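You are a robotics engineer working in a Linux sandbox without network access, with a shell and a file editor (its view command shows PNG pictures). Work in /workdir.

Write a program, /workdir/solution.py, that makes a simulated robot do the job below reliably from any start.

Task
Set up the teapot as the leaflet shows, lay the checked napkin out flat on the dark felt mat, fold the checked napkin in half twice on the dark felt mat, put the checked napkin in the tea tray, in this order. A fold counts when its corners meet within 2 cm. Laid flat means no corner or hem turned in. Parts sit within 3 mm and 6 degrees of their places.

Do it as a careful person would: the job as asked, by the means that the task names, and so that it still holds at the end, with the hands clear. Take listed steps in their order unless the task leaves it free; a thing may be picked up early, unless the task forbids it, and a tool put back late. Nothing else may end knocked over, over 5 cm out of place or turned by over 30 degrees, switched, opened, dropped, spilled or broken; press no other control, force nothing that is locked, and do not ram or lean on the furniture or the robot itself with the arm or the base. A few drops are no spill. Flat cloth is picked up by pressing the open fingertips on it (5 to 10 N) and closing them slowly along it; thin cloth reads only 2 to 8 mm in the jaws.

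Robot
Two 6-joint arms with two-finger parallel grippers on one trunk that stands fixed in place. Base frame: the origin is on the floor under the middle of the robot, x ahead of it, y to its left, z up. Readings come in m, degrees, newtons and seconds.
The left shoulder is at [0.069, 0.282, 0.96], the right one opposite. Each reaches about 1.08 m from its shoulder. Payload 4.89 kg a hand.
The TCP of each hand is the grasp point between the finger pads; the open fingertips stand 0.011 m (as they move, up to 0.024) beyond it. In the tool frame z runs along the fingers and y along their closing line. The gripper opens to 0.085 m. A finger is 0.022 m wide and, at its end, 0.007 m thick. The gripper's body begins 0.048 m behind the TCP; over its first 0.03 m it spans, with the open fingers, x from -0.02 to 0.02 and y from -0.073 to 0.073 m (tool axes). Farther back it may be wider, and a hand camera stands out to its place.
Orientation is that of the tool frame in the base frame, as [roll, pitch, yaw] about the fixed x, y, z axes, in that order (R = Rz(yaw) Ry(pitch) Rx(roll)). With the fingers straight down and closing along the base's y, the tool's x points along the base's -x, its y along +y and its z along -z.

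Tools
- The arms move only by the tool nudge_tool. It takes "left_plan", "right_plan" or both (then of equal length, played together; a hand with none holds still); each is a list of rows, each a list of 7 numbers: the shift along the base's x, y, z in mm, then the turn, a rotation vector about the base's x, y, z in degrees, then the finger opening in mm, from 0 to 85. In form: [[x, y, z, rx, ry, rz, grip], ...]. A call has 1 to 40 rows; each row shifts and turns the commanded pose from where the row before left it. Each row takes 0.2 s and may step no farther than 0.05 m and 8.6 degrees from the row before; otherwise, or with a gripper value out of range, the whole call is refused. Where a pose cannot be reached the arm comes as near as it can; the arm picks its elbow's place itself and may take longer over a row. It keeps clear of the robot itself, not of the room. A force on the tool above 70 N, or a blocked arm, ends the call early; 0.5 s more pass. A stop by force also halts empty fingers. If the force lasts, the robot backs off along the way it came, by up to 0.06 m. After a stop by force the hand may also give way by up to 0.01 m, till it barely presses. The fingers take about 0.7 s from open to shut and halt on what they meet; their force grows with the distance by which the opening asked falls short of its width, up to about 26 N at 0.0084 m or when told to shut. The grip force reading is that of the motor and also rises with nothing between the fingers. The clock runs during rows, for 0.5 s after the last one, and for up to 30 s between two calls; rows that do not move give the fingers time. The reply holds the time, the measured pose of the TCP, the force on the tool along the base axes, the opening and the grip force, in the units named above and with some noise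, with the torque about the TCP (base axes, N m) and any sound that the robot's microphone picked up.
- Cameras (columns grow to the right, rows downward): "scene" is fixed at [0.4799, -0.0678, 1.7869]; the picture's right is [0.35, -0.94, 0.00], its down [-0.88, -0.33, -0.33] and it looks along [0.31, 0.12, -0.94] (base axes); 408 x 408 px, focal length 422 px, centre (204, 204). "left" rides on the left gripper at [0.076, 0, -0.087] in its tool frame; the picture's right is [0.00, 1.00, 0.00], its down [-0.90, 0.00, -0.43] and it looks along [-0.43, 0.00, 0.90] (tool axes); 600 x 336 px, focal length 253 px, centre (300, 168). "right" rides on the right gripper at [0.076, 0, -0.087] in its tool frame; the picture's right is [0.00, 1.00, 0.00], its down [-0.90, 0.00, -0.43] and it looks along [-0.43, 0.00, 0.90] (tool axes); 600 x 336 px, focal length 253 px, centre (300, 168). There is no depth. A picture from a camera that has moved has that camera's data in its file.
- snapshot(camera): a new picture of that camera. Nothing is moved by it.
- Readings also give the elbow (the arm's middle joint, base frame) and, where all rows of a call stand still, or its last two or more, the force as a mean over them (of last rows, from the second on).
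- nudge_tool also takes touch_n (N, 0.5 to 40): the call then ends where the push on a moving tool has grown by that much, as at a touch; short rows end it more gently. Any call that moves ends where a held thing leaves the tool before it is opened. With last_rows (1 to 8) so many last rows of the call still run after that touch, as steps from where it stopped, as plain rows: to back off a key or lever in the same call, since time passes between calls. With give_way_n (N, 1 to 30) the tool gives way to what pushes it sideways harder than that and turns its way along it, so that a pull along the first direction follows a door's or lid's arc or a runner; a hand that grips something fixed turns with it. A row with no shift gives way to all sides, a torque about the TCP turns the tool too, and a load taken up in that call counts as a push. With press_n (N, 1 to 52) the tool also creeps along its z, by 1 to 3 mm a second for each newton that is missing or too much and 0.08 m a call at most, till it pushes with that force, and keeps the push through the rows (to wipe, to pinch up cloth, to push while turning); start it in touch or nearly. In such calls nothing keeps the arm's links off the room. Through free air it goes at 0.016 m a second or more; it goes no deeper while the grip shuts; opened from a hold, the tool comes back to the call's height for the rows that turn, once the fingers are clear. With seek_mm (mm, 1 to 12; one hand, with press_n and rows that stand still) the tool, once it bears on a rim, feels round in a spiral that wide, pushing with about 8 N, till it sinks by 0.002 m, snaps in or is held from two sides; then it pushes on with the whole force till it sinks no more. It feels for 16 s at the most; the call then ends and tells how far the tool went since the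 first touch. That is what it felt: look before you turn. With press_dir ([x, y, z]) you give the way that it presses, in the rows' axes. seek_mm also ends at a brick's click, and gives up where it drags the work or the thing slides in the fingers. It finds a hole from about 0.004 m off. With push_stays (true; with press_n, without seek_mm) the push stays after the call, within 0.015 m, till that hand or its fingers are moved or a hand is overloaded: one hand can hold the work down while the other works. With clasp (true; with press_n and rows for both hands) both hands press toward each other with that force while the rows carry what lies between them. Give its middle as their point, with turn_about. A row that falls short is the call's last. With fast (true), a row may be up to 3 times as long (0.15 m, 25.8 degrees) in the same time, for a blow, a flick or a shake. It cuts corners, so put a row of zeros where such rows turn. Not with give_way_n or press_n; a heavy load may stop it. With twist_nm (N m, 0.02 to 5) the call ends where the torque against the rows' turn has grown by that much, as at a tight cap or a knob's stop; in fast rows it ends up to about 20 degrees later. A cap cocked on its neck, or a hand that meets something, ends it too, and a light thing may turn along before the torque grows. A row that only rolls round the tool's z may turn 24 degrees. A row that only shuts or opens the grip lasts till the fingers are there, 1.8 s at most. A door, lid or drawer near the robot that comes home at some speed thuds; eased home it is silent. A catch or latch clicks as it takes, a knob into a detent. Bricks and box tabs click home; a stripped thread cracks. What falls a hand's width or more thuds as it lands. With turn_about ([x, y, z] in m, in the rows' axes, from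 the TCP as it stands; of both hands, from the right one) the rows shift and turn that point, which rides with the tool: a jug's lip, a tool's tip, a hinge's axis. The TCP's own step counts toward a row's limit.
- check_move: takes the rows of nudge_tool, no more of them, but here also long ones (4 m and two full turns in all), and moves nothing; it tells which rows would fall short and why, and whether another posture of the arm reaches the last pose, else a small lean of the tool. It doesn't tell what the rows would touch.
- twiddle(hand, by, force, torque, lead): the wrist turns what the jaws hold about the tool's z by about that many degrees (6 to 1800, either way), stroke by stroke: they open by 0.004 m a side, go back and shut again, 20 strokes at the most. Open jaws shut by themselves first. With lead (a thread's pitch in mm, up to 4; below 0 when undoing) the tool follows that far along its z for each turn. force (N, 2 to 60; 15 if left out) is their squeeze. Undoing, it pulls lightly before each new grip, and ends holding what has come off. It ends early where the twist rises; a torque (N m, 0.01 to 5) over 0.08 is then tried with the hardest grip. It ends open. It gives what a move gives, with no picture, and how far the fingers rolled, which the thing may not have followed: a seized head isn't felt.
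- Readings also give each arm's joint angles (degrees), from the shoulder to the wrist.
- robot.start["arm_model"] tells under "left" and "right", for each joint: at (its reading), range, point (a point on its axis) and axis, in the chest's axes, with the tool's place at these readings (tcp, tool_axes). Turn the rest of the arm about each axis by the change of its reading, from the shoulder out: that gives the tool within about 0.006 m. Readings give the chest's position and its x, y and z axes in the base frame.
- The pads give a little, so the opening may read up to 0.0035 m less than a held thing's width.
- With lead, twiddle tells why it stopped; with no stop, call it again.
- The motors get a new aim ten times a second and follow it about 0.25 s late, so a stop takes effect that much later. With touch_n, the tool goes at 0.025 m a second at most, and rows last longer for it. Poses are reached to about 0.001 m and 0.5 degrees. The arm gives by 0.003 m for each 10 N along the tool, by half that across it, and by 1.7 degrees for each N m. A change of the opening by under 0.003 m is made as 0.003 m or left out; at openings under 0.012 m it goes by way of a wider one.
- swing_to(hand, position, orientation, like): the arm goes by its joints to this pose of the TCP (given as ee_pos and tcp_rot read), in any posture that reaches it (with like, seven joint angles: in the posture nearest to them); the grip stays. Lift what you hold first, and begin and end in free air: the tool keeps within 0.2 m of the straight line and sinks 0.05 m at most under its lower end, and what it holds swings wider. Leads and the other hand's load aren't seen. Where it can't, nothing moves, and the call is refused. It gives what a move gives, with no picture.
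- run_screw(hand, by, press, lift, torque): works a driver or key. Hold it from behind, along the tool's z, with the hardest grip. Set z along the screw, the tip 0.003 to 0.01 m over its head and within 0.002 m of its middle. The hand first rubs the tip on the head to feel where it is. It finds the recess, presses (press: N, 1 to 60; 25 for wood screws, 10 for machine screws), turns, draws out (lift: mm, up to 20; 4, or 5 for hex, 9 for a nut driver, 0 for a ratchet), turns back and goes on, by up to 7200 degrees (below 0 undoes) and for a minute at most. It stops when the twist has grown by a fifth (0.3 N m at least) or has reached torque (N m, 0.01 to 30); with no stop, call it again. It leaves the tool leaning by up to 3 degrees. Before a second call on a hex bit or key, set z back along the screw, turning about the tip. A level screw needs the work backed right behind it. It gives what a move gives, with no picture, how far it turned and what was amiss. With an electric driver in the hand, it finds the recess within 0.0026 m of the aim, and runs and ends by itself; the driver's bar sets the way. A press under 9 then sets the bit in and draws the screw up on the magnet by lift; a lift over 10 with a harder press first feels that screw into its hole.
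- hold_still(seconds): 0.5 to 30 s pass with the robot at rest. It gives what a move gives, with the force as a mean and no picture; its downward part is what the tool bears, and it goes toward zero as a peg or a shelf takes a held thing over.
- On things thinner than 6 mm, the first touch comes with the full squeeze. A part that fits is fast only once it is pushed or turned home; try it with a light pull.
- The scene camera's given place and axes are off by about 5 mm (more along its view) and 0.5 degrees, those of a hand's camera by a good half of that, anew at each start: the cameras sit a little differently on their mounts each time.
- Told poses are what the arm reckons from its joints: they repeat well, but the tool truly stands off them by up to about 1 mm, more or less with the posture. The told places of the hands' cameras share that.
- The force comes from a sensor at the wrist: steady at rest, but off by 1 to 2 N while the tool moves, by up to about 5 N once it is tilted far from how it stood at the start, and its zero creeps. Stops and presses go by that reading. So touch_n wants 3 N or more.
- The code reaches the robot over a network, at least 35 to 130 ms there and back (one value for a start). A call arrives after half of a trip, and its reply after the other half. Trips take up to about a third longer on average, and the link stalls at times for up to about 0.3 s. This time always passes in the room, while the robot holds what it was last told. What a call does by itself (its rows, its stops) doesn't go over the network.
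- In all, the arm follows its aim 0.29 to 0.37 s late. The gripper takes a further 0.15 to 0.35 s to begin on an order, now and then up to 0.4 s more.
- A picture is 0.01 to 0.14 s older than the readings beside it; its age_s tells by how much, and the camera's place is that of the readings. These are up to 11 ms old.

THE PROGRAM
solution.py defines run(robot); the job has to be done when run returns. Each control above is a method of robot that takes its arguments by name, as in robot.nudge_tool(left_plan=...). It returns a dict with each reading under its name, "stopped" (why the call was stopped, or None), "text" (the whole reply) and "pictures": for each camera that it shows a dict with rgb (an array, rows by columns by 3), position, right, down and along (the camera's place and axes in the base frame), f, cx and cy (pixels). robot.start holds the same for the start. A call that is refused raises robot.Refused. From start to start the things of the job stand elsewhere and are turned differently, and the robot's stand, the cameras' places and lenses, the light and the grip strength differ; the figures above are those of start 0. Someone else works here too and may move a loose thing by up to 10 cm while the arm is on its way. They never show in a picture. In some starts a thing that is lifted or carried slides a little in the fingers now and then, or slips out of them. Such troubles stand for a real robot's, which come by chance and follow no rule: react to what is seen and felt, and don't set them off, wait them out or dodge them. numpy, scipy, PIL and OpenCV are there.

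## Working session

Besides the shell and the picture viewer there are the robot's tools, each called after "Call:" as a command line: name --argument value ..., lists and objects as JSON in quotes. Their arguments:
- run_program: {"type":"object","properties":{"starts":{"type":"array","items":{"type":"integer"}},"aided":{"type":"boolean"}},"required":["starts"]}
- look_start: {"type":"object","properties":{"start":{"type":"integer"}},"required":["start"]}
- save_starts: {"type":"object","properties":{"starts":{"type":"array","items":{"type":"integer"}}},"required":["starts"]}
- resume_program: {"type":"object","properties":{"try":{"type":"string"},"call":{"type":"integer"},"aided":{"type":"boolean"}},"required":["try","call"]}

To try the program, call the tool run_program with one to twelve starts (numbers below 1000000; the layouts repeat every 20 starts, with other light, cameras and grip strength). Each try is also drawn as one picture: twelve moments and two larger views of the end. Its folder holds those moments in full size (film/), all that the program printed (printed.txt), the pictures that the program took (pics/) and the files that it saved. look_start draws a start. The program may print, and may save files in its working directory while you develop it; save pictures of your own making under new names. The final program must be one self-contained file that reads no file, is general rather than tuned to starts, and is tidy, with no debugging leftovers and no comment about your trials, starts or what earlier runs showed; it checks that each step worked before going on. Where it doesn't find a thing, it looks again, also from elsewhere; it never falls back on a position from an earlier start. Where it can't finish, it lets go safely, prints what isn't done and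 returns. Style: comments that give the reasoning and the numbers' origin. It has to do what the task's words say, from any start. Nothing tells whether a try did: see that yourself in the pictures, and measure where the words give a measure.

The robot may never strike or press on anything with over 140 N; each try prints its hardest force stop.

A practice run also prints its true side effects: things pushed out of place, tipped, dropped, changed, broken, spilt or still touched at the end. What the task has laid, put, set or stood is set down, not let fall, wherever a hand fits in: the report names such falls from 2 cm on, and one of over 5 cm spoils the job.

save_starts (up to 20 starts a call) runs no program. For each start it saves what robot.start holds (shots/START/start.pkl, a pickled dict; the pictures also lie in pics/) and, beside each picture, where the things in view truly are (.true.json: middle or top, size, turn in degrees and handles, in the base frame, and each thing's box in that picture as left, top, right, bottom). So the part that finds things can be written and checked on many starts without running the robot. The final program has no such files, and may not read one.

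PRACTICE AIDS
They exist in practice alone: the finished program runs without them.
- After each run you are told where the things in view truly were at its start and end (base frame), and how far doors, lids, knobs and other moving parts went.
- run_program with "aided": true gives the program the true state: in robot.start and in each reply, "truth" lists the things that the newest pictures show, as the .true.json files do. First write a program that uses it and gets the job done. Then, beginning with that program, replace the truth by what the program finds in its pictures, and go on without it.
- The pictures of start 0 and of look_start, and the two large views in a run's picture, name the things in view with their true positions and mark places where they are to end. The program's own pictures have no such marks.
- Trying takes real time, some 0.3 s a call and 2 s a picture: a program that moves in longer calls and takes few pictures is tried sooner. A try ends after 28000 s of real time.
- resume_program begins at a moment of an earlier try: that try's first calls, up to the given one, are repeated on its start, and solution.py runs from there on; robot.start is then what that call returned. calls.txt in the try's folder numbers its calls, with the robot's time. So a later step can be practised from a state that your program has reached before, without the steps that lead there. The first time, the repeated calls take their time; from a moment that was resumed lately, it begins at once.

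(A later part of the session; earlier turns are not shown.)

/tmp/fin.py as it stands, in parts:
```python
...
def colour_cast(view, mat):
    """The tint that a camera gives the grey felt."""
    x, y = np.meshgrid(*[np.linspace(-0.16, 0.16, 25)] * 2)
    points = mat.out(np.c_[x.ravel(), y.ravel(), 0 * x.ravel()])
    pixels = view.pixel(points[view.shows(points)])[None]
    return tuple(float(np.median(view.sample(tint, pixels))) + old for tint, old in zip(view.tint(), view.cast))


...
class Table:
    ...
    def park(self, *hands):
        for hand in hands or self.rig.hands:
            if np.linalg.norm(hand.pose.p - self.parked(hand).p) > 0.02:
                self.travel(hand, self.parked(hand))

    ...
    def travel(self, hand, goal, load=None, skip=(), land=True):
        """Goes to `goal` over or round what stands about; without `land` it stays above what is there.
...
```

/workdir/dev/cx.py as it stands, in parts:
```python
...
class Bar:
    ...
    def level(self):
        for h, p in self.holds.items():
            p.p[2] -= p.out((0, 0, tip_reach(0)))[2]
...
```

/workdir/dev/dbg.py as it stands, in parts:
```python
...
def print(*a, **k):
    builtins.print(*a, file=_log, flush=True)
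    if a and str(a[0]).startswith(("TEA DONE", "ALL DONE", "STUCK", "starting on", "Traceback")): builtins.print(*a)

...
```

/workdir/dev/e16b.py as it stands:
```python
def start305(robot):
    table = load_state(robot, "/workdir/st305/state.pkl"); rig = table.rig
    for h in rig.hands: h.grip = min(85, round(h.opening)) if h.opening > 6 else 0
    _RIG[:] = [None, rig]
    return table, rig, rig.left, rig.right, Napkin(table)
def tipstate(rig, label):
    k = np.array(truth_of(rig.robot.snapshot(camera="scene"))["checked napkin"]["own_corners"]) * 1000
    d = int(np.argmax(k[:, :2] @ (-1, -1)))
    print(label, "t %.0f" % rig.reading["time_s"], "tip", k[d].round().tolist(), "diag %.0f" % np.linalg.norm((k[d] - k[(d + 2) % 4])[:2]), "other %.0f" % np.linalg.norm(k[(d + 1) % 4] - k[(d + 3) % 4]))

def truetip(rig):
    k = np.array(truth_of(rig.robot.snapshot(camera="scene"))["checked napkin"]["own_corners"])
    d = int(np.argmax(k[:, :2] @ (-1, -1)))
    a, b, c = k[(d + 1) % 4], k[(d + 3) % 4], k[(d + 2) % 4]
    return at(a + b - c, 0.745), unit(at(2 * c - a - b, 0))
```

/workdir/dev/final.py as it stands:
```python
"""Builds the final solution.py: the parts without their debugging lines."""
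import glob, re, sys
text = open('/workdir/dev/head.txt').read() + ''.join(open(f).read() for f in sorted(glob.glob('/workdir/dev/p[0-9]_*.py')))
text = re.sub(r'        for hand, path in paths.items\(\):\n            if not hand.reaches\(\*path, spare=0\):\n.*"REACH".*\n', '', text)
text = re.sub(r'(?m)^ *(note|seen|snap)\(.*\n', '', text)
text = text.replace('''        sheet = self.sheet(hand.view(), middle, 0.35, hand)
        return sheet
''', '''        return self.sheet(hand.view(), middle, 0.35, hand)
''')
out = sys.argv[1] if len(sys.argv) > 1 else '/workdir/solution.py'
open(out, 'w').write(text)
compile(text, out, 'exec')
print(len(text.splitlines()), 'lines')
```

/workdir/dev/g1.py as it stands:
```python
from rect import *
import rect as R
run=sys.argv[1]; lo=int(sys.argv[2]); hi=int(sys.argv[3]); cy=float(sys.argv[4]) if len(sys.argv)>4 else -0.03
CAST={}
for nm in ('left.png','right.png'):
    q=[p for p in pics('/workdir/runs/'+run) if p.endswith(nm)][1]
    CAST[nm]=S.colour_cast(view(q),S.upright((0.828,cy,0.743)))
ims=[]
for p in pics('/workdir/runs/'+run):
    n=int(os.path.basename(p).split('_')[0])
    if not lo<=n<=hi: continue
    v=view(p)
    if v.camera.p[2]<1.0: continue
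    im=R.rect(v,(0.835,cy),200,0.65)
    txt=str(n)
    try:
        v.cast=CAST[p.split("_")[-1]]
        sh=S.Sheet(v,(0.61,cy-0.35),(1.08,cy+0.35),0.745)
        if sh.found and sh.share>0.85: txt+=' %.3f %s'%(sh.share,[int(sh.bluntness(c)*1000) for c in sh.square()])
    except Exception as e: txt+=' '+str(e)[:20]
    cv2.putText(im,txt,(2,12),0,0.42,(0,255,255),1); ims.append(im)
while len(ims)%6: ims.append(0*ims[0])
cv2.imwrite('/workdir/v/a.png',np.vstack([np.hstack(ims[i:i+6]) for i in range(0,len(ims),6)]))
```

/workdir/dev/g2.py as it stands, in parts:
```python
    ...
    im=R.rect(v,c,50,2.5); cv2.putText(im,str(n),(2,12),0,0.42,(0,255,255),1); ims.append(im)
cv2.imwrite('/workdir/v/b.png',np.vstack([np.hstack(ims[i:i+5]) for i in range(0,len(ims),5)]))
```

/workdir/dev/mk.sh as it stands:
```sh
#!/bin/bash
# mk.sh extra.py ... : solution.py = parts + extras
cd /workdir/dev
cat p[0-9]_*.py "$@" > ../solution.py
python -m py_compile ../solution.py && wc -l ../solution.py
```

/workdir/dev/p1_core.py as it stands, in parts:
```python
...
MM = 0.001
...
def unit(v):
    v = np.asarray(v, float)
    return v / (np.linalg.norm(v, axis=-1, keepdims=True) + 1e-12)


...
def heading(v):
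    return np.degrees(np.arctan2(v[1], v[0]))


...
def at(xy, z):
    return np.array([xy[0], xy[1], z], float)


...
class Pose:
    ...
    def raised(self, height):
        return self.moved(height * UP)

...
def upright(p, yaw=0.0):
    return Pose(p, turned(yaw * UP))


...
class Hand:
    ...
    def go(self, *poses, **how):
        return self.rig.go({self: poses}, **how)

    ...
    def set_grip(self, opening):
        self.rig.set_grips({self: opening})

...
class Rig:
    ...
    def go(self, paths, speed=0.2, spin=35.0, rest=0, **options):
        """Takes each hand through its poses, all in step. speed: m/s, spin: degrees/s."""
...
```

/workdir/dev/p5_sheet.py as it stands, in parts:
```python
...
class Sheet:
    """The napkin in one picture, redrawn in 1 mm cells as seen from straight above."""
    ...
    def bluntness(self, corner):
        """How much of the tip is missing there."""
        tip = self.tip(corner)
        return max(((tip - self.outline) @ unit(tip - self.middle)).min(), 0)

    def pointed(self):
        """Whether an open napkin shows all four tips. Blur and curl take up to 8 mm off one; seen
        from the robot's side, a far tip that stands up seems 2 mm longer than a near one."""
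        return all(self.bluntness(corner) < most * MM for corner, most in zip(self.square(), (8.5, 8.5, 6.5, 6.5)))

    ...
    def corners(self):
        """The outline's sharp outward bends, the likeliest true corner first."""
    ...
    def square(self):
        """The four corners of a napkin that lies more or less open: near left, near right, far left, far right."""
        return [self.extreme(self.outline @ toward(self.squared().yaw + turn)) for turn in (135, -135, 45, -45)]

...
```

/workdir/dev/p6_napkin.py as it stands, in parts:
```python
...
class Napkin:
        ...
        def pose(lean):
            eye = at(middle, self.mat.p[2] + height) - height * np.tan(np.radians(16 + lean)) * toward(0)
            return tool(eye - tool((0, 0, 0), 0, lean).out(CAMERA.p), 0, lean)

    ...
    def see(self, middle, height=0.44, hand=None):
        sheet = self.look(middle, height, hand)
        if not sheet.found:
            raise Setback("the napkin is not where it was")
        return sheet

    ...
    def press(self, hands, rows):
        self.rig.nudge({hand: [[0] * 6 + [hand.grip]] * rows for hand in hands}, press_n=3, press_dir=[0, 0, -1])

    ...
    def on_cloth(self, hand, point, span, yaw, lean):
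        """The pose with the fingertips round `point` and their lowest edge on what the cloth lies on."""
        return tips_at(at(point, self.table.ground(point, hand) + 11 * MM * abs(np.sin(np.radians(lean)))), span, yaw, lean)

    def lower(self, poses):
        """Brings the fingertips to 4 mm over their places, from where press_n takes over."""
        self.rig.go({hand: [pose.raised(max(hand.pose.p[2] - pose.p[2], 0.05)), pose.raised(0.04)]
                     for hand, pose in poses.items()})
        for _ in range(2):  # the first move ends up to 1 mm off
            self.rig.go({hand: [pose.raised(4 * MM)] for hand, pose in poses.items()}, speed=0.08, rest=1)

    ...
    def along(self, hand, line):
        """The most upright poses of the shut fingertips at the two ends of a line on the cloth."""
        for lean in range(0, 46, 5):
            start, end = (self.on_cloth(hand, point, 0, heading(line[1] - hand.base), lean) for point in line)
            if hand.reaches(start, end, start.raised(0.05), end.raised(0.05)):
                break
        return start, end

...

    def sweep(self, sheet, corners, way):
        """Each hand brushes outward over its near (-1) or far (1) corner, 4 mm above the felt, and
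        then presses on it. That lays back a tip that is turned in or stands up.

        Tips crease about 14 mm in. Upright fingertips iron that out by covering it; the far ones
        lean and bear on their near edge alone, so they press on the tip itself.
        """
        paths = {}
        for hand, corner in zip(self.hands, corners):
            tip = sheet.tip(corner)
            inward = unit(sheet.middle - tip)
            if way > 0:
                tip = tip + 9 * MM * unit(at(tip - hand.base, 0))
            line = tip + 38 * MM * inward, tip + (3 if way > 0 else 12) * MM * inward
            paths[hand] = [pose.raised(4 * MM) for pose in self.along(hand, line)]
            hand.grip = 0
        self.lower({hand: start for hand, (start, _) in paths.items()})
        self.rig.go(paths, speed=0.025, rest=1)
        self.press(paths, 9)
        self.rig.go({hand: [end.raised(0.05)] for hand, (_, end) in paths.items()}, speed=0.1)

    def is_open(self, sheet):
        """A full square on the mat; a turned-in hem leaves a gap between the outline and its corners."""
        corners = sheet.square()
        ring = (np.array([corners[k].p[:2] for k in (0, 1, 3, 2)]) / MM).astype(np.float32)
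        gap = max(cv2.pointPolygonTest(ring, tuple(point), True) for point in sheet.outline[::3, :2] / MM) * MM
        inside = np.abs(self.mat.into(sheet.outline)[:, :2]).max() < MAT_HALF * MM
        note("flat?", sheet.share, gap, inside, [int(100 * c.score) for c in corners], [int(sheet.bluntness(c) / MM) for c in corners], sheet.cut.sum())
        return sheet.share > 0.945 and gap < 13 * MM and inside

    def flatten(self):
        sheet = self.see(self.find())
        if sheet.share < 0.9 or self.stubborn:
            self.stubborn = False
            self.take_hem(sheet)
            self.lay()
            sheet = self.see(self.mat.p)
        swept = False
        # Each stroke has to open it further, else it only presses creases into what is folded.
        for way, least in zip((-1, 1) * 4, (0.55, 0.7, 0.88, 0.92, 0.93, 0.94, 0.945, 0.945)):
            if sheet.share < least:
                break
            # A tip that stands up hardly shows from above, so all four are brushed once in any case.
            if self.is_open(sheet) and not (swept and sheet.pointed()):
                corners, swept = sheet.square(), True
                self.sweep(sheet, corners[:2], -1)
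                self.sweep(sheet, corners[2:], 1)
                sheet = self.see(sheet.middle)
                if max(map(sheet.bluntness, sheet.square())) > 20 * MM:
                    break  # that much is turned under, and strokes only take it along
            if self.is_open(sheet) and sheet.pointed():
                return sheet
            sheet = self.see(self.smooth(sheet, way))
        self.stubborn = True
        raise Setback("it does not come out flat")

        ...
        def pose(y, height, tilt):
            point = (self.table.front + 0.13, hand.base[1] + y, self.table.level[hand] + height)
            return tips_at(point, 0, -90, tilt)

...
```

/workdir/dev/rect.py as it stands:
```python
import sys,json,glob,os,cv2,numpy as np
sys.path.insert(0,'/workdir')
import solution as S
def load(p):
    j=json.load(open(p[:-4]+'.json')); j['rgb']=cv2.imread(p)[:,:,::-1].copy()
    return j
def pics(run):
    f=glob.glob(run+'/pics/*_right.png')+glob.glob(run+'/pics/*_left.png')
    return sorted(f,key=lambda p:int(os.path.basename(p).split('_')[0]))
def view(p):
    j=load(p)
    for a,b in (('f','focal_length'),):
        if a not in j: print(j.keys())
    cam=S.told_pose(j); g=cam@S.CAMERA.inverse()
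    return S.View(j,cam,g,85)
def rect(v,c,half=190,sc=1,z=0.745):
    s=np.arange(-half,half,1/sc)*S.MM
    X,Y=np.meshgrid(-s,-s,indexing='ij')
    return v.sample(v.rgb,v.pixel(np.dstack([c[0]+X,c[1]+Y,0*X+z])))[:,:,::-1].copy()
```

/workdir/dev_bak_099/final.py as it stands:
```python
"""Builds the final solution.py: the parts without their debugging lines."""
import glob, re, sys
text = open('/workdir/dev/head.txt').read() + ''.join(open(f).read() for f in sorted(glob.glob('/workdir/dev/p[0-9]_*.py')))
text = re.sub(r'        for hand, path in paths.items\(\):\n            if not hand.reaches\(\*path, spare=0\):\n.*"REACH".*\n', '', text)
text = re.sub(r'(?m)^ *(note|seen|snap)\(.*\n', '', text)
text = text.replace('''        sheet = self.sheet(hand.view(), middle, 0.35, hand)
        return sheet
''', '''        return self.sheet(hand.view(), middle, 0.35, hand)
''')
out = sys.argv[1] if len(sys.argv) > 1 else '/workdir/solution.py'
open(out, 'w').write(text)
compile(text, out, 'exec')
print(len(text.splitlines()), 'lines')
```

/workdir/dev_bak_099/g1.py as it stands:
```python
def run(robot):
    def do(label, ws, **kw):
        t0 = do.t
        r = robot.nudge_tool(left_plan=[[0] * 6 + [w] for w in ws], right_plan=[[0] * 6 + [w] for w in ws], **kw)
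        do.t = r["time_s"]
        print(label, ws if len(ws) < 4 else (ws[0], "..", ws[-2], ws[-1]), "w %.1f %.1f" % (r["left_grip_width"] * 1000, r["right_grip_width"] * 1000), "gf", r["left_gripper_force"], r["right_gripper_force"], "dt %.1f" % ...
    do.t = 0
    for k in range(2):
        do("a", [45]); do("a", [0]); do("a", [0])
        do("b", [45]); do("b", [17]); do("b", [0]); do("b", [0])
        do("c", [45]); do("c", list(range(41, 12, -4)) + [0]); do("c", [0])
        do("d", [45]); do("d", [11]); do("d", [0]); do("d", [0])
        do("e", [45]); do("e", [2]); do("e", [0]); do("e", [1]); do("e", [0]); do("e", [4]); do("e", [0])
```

Call:
resume_program --try "099_start305" --call 273 --aided true

```text
start 305: the program ran to its end; ended at 615 s after 56 calls; force stops 0; side effects: none; picture: runs/102_start305/film.png
truly, at the start (base frame, m): tealight glass middle [0.698, -0.155, 0.749], turned 68.0 degrees; tealight middle [0.727, -0.084, 0.751], turned -179.0 degrees; warmer cross middle [0.779, 0.058, 0.75], turned -91.0 degrees; teapot middle [0.927, 0.021, 0.781], turned -106.0 degrees; tea infuser middle [0.808, -0.121, 0.773], turned -174.0 degrees; teapot lid middle [0.928, -0.162, 0.759], turned -149.0 degrees; checked napkin middle [0.785, 0.303, 0.759], its own corners [[0.717, 0.389, 0.766], [0.751, 0.278, 0.743], [0.798, 0.203, 0.741], [0.827, 0.344, 0.742]], 28% lying open; dark felt mat top [0.828, -0.03, 0.743], turned 180.0 degrees; tea tray top [0.843, -0.36, 0.746], turned 180.0 degrees; tea tray middle [0.843, -0.36, 0.752], turned -90.0 degrees; tea warmer middle [0.971, -0.36, 0.768], turned -90.0 degrees
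truly, at the end (base frame, m): tealight glass middle [0.97, -0.361, 0.758], turned 50.0 degrees; tealight middle [0.97, -0.361, 0.764], turned 173.0 degrees; warmer cross middle [0.97, -0.361, 0.789], turned -90.0 degrees; teapot middle [0.971, -0.36, 0.834], turned -90.0 degrees; tea infuser middle [0.971, -0.361, 0.852], turned 168.0 degrees; teapot lid middle [0.972, -0.361, 0.891], turned -162.0 degrees; checked napkin middle [0.848, -0.023, 0.744], its own corners [[0.981, -0.168, 0.748], [0.993, 0.105, 0.745], [0.717, 0.122, 0.744], [0.712, -0.143, 0.76]], 98% lying open; dark felt mat top [0.828, -0.03, 0.743], turned 180.0 degrees; tea tray top [0.843, -0.36, 0.746], turned 180.0 degrees
```

```bash
cd /workdir; cat $(ls -d runs/*_start305 | tail -1)/log.txt | cut -c1-170
```

```text
true [ 0.705 -0.151  0.745]
  swept t 564 tip [707.0, -148.0, 748.0] diag 382 other 392
  F [-1.6, 0.1, 4.3] [ 0.7151 -0.1426  0.7443]
  pressed t 566 tip [707.0, -147.0, 744.0] diag 381 other 392
end 13 span 18 h 5 F 4 t 568 tip [714.0, -142.0, 762.0] diag 373 other 392
true [ 0.705 -0.151  0.745]
  swept t 575 tip [706.0, -148.0, 747.0] diag 383 other 392
  F [-1.3, 0.8, 4.4] [ 0.715  -0.1414  0.7445]
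  pressed t 577 tip [706.0, -148.0, 743.0] diag 383 other 392
end 13 span 18 h 5 F 4 t 579 tip [713.0, -143.0, 761.0] diag 374 other 392
true [ 0.705 -0.151  0.745]
  swept t 585 tip [706.0, -148.0, 746.0] diag 383 other 392
  F [-1.8, 0.7, 3.9] [ 0.7114 -0.1451  0.744 ]
  pressed t 587 tip [706.0, -148.0, 743.0] diag 383 other 392
end 8 span 0 h 4 F 3 t 589 tip [712.0, -143.0, 760.0] diag 375 other 392
true [ 0.705 -0.151  0.745]
  swept t 596 tip [707.0, -147.0, 747.0] diag 381 other 392
  F [-1.7, 0.0, 4.1] [ 0.7206 -0.1376  0.7437]
  pressed t 598 tip [707.0, -147.0, 743.0] diag 381 other 392
end 20 span 30 h 5 F 4 t 600 tip [712.0, -143.0, 760.0] diag 375 other 392
true [ 0.705 -0.151  0.745]
  swept t 607 tip [711.0, -144.0, 759.0] diag 376 other 392
  F [-1.3, 1.0, 9.6] [ 0.7142 -0.144   0.7441]
  pressed t 609 tip [707.0, -148.0, 744.0] diag 382 other 392
end 10 span 18 h 5 F 10 t 611 tip [712.0, -143.0, 760.0] diag 375 other 392
01look t 614.5 open 0.98 top 0.76 K [[981, -168, 748], [993, 105, 745], [717, 122, 744], [712, -143, 760]] near 273.0 all 392.0
flat? 0.958 0.008 True [95, 94, 95, 93] [1, 8, 0, 0] 0
[ 0.7043 -0.1514  0.7458] (array([ 0.705, -0.151,  0.745]), array([0.7474, 0.6644, 0.    ]))
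```

```bash
cd /workdir/dev; python - <<'EOF'
s=open('p6_napkin.py').read()
a=s.index('    def sweep(self'); b=s.index('    def is_open')
old=s[a:b]
open('oldsweep.py','w').write('class Old(Napkin):\n'+old)
s=s[:a]+'''    def brush(self, paths):
        """Each hand brushes outward over its corner, just above the cloth, and then presses on it.
        That lays back a tip that is turned in or stands up."""
        self.lower({hand: start for hand, (start, _) in paths.items()})
        self.rig.go({hand: [pose.raised(4 * MM) for pose in path] for hand, path in paths.items()}, speed=0.025, rest=1)
        self.press(paths, 9)
        self.rig.go({hand: [end.raised(0.05)] for hand, (_, end) in paths.items()}, speed=0.1)

    def iron(self, hand, sheet, corner):
        """Near tips crease 14 to 28 mm in. The fingers come down behind what is turned in, and end
        with one on the tip and one behind the crease; a crease that is not held flat stays."""
        tip = sheet.tip(corner)
        inward = unit(sheet.middle - tip)
        path = [self.on_cloth(hand, tip + inset * inward, 18, heading(inward) + 90 * hand.side, 0).raised(MM)
                for inset in (65 * MM, 12 * MM)]
        self.table.park(*(other for other in self.hands if other is not hand))  # the cameras would meet
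        hand.set_grip(18)
        self.table.travel(hand, path[0].raised(0.05))
        self.brush({hand: path})

    def sweep(self, sheet, corners):
        """At the far corners the fingers lean, and bear on the tips with their near edge alone."""
        paths = {}
        for hand, corner in zip(self.hands, corners):
            tip = sheet.tip(corner)
            inward = unit(sheet.middle - tip)
            tip = tip + 9 * MM * unit(at(tip - hand.base, 0))
            paths[hand] = self.along(hand, (tip + 50 * MM * inward, tip + 3 * MM * inward))
            hand.grip = 0
        self.brush(paths)

'''+s[b:]
a='''                self.sweep(sheet, corners[:2], -1)
                self.sweep(sheet, corners[2:], 1)
'''
assert a in s
s=s.replace(a,'''                self.iron(self.right, sheet, corners[1])
                self.iron(self.left, sheet, corners[0])
                self.sweep(sheet, corners[2:])
''')
open('p6_napkin.py','w').write(s)
s=open('p5_sheet.py').read()
s=s.replace("Blur and curl take up to 8 mm off one; seen\n        from the robot's side, a far tip that stands up seems 2 mm longer than a near one.","Blur and curl take up to 9 mm off one; seen\n        from the robot's side, a far tip that stands up seems 3 mm longer than a near one.").replace("(8.5, 8.5, 6.5, 6.5)","(9.5, 9.5, 6.5, 6.5)")
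open('p5_sheet.py','w').write(s)
EOF
cat > e18.py <<'EOF'
def run(robot):
    import traceback
    try:
        table, rig, L, R, n = start305(robot)
        table.level[R] = 0.7438; table.level[L] = 0.7428
        sheet = n.see(n.mat.p); n.is_open(sheet)
        Old.sweep(n, sheet, sheet.square()[:2], -1); tipstate(rig, "old")
        for _ in range(2):
            sheet = n.see(n.mat.p); n.is_open(sheet); corners = sheet.square()
            n.iron(R, sheet, corners[1]); tipstate(rig, "iron")
            if _ == 0:
                n.iron(L, sheet, corners[0])
                n.sweep(sheet, corners[2:])
        sheet = n.see(n.mat.p); n.is_open(sheet); print(sheet.bluntness(sheet.square()[1]))
    except Exception:
        print(traceback.format_exc())
EOF
./mk.sh dbg.py e16b.py oldsweep.py e18.py
cat > g4.py <<'EOF'
from rect import *
import rect as R
ims=[]
for st in (300,301,302,303,304,306,307,308,309,310,311):
    run='/workdir/runs/099_start%d'%st; cy={0:0.07,4:-0.13,9:-0.13}.get(st%20,-0.03)
    cast=S.colour_cast(view([p for p in pics(run) if p.endswith('right.png')][1]),S.upright((0.828,cy,0.743)))
    for p in pics(run)[::-1]:
        v=view(p); v.cast=cast
        if v.camera.p[2]<1.15 or not p.endswith('right.png'): continue
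        sh=S.Sheet(v,(0.61,cy-0.35),(1.08,cy+0.35),0.745)
        if sh.found and sh.share>0.9:
            im=R.rect(v,(0.83,cy),195,1); cv2.putText(im,'%d %s %.3f %s'%(st,os.path.basename(p)[:4],sh.share,[int(sh.bluntness(c)*1000) for c in sh.square()]),(2,14),0,0.5,(0,255,255),1); ims.append(im); break
while len(ims)%4: ims.append(0*ims[0])
cv2.imwrite('/workdir/v/b.png',np.vstack([np.hstack(ims[i:i+4]) for i in range(0,len(ims),4)]))
EOF
sed -i 's/^import solution as S/import final_099 as S/' rect.py; (python g4.py > /tmp/g4.log 2>&1 &)
```

```text
2321 ../solution.py
```

Call:
resume_program --try "099_start305" --call 273 --aided true

```text
start 305: the program ran to its end; ended at 651 s after 55 calls; force stops 0; side effects: none; picture: runs/103_start305/film.png
truly, at the start (base frame, m): tealight glass middle [0.698, -0.155, 0.749], turned 68.0 degrees; tealight middle [0.727, -0.084, 0.751], turned -179.0 degrees; warmer cross middle [0.779, 0.058, 0.75], turned -91.0 degrees; teapot middle [0.927, 0.021, 0.781], turned -106.0 degrees; tea infuser middle [0.808, -0.121, 0.773], turned -174.0 degrees; teapot lid middle [0.928, -0.162, 0.759], turned -149.0 degrees; checked napkin middle [0.785, 0.303, 0.759], its own corners [[0.717, 0.389, 0.766], [0.751, 0.278, 0.743], [0.798, 0.203, 0.741], [0.827, 0.344, 0.742]], 28% lying open; dark felt mat top [0.828, -0.03, 0.743], turned 180.0 degrees; tea tray top [0.843, -0.36, 0.746], turned 180.0 degrees; tea tray middle [0.843, -0.36, 0.752], turned -90.0 degrees; tea warmer middle [0.971, -0.36, 0.768], turned -90.0 degrees
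truly, at the end (base frame, m): tealight glass middle [0.97, -0.361, 0.758], turned 50.0 degrees; tealight middle [0.97, -0.361, 0.764], turned 173.0 degrees; warmer cross middle [0.97, -0.361, 0.789], turned -90.0 degrees; teapot middle [0.971, -0.36, 0.834], turned -90.0 degrees; tea infuser middle [0.971, -0.361, 0.852], turned 168.0 degrees; teapot lid middle [0.972, -0.361, 0.891], turned -162.0 degrees; checked napkin middle [0.84, -0.029, 0.744], its own corners [[0.971, -0.175, 0.748], [0.987, 0.098, 0.745], [0.712, 0.118, 0.744], [0.71, -0.146, 0.763]], 100% lying open; dark felt mat top [0.828, -0.03, 0.743], turned 180.0 degrees; tea tray top [0.843, -0.36, 0.746], turned 180.0 degrees
```

```bash
cd /workdir; cat $(ls -d runs/*_start305 | tail -1)/log.txt | cut -c1-170; cat /tmp/g4.log
```

```text
01look t 556.8 open 0.98 top 0.76 K [[981, -168, 748], [993, 105, 745], [717, 122, 744], [732, -132, 760]] near 273.0 all 392.0
flat? 0.954 0.008 True [95, 0, 96, 92] [0, 18, 0, 0] 0
old t 572 tip [715.0, -142.0, 755.0] diag 363 other 391
02look t 578.6 open 1.0 top 0.755 K [[971, -175, 748], [987, 98, 745], [712, 118, 744], [715, -142, 755]] near 273.0 all 391.0
flat? 0.97 0.007 True [95, 0, 95, 93] [1, 14, 0, 0] 0
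iron t 594 tip [710.0, -146.0, 763.0] diag 369 other 391
03look t 633.1 open 1.0 top 0.763 K [[971, -175, 748], [987, 98, 745], [712, 118, 744], [710, -146, 763]] near 273.0 all 391.0
flat? 0.97 0.006 True [96, 0, 96, 93] [1, 15, 0, 0] 0
iron t 648 tip [710.0, -146.0, 763.0] diag 369 other 391
04look t 651.3 open 1.0 top 0.763 K [[971, -175, 748], [987, 98, 745], [712, 118, 744], [710, -146, 763]] near 273.0 all 391.0
flat? 0.971 0.006 True [96, 0, 96, 93] [0, 13, 0, 0] 0
0.013725991408898984
```

View /workdir/v/b.png

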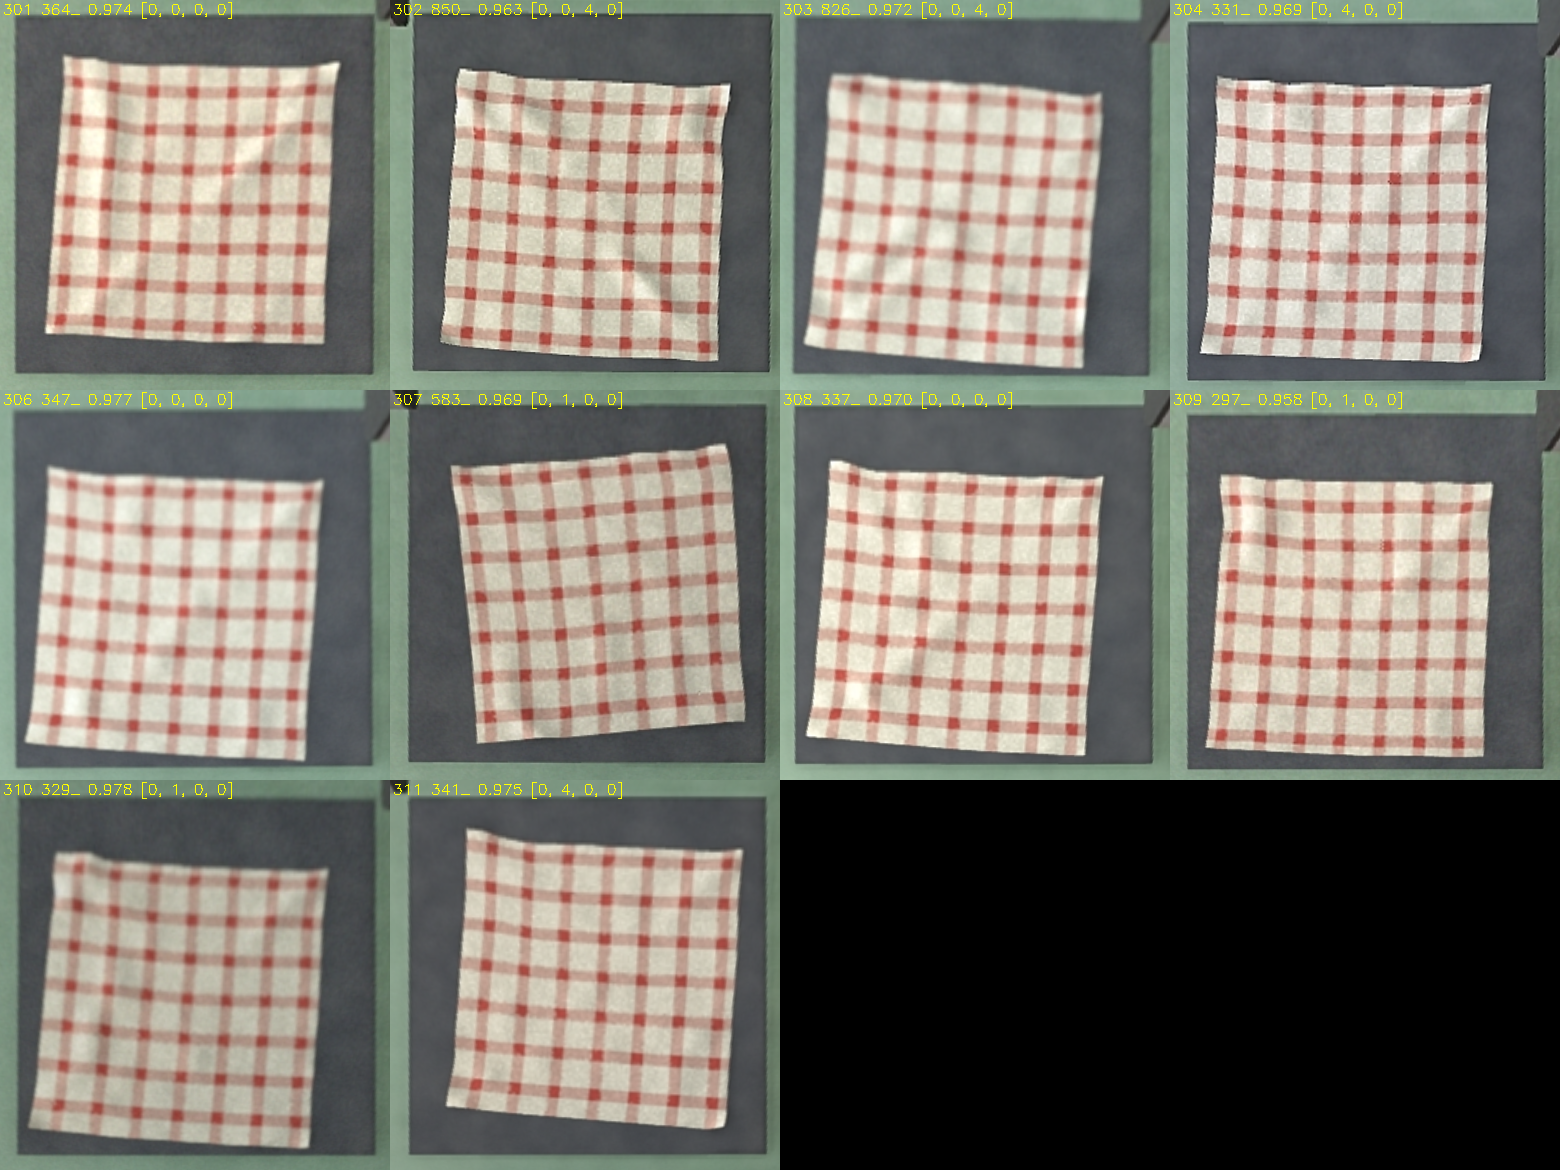

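```bash
cd /workdir/dev; python g1.py 099_start300 255 600 0.07; python final.py; python undef.py ../solution.py | grep -v "unused local\|unused param"
```

```text
2137 lines
no such attr? self PATTERNS 1403
no such attr? self STEPS 1401
no such attr? self STEPS 1401
```

View /workdir/v/a.png

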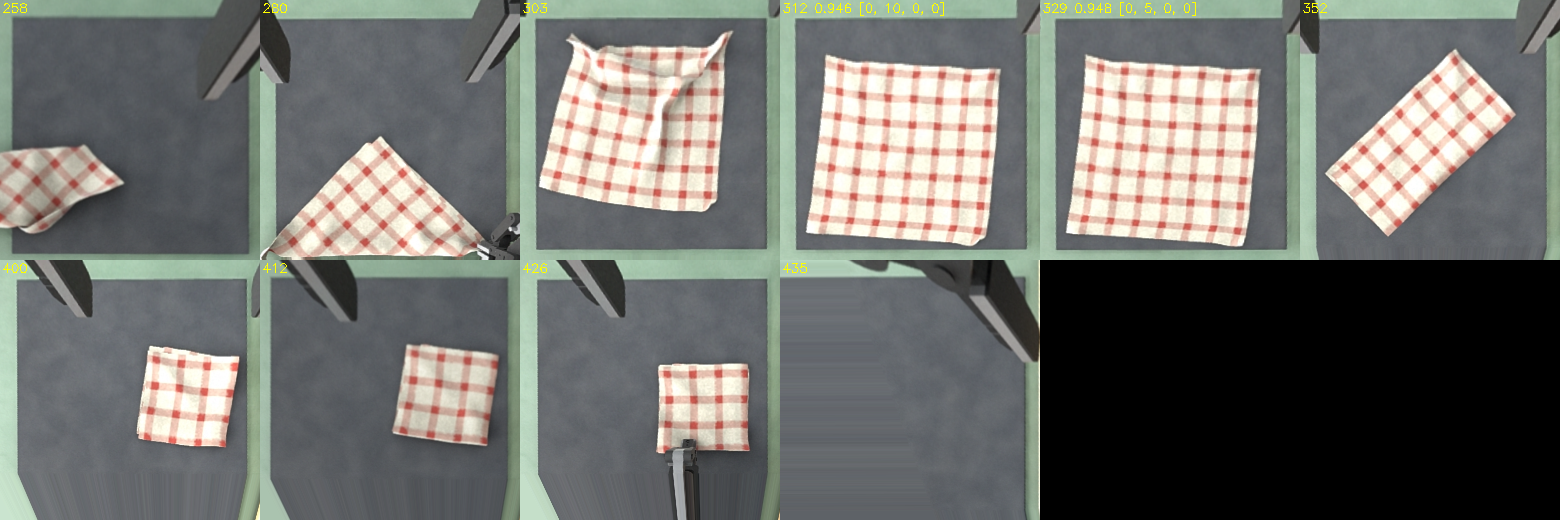

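```bash
cd /workdir/dev; sed -i 's/sheet.share > 0.945 and/sheet.share > 0.94 and/; s/(0.55, 0.7, 0.88, 0.92, 0.93, 0.94, 0.945, 0.945)/(0.55, 0.7, 0.88, 0.92, 0.93, 0.94, 0.94, 0.94)/' p6_napkin.py; python final.py; cd ..; python -c "import solution"; diff final_099.py solution.py; cp solution.py final_104.py
```

```text
2137 lines
1388,1390c1388,1390
<         """Whether an open napkin shows all four tips. Blur and curl take up to 8 mm off one; seen
<         from the robot's side, a far tip that stands up seems 2 mm longer than a near one."""
<         return all(self.bluntness(corner) < most * MM for corner, most in zip(self.square(), (8.5, 8.5, 6.5, 6.5)))
---
>         """Whether an open napkin shows all four tips. Blur and curl take up to 9 mm off one; seen
>         from the robot's side, a far tip that stands up seems 3 mm longer than a near one."""
>         return all(self.bluntness(corner) < most * MM for corner, most in zip(self.square(), (9.5, 9.5, 6.5, 6.5)))
1708,1710c1708,1714
<     def sweep(self, sheet, corners, way):
<         """Each hand brushes outward over its near (-1) or far (1) corner, 4 mm above the felt, and
<         then presses on it. That lays back a tip that is turned in or stands up.
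---
>     def brush(self, paths):
>         """Each hand brushes outward over its corner, just above the cloth, and then presses on it.
>         That lays back a tip that is turned in or stands up."""
>         self.lower({hand: start for hand, (start, _) in paths.items()})
>         self.rig.go({hand: [pose.raised(4 * MM) for pose in path] for hand, path in paths.items()}, speed=0.025, rest=1)
>         self.press(paths, 9)
>         self.rig.go({hand: [end.raised(0.05)] for hand, (_, end) in paths.items()}, speed=0.1)
1712,1714c1716,1729
<         Tips crease about 14 mm in. Upright fingertips iron that out by covering it; the far ones
<         lean and bear on their near edge alone, so they press on the tip itself.
<         """
---
>     def iron(self, hand, sheet, corner):
>         """Near tips crease 14 to 28 mm in. The fingers come down behind what is turned in, and end
>         with one on the tip and one behind the crease; a crease that is not held flat stays."""
>         tip = sheet.tip(corner)
>         inward = unit(sheet.middle - tip)
>         path = [self.on_cloth(hand, tip + inset * inward, 18, heading(inward) + 90 * hand.side, 0).raised(MM)
>                 for inset in (65 * MM, 12 * MM)]
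>         self.table.park(*(other for other in self.hands if other is not hand))  # the cameras would meet
>         hand.set_grip(18)
>         self.table.travel(hand, path[0].raised(0.05))
>         self.brush({hand: path})
> 
>     def sweep(self, sheet, corners):
>         """At the far corners the fingers lean, and bear on the tips with their near edge alone."""
1719,1722c1734,1735
<             if way > 0:
<                 tip = tip + 9 * MM * unit(at(tip - hand.base, 0))
<             line = tip + 38 * MM * inward, tip + (3 if way > 0 else 12) * MM * inward
<             paths[hand] = [pose.raised(4 * MM) for pose in self.along(hand, line)]
---
>             tip = tip + 9 * MM * unit(at(tip - hand.base, 0))
>             paths[hand] = self.along(hand, (tip + 50 * MM * inward, tip + 3 * MM * inward))
1724,1727c1737
<         self.lower({hand: start for hand, (start, _) in paths.items()})
<         self.rig.go(paths, speed=0.025, rest=1)
<         self.press(paths, 9)
<         self.rig.go({hand: [end.raised(0.05)] for hand, (_, end) in paths.items()}, speed=0.1)
---
>         self.brush(paths)
1735c1745
<         return sheet.share > 0.945 and gap < 13 * MM and inside
---
>         return sheet.share > 0.94 and gap < 13 * MM and inside
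1746c1756
<         for way, least in zip((-1, 1) * 4, (0.55, 0.7, 0.88, 0.92, 0.93, 0.94, 0.945, 0.945)):
---
>         for way, least in zip((-1, 1) * 4, (0.55, 0.7, 0.88, 0.92, 0.93, 0.94, 0.94, 0.94)):
1752,1753c1762,1764
<                 self.sweep(sheet, corners[:2], -1)
<                 self.sweep(sheet, corners[2:], 1)
---
>                 self.iron(self.right, sheet, corners[1])
>                 self.iron(self.left, sheet, corners[0])
>                 self.sweep(sheet, corners[2:])
```

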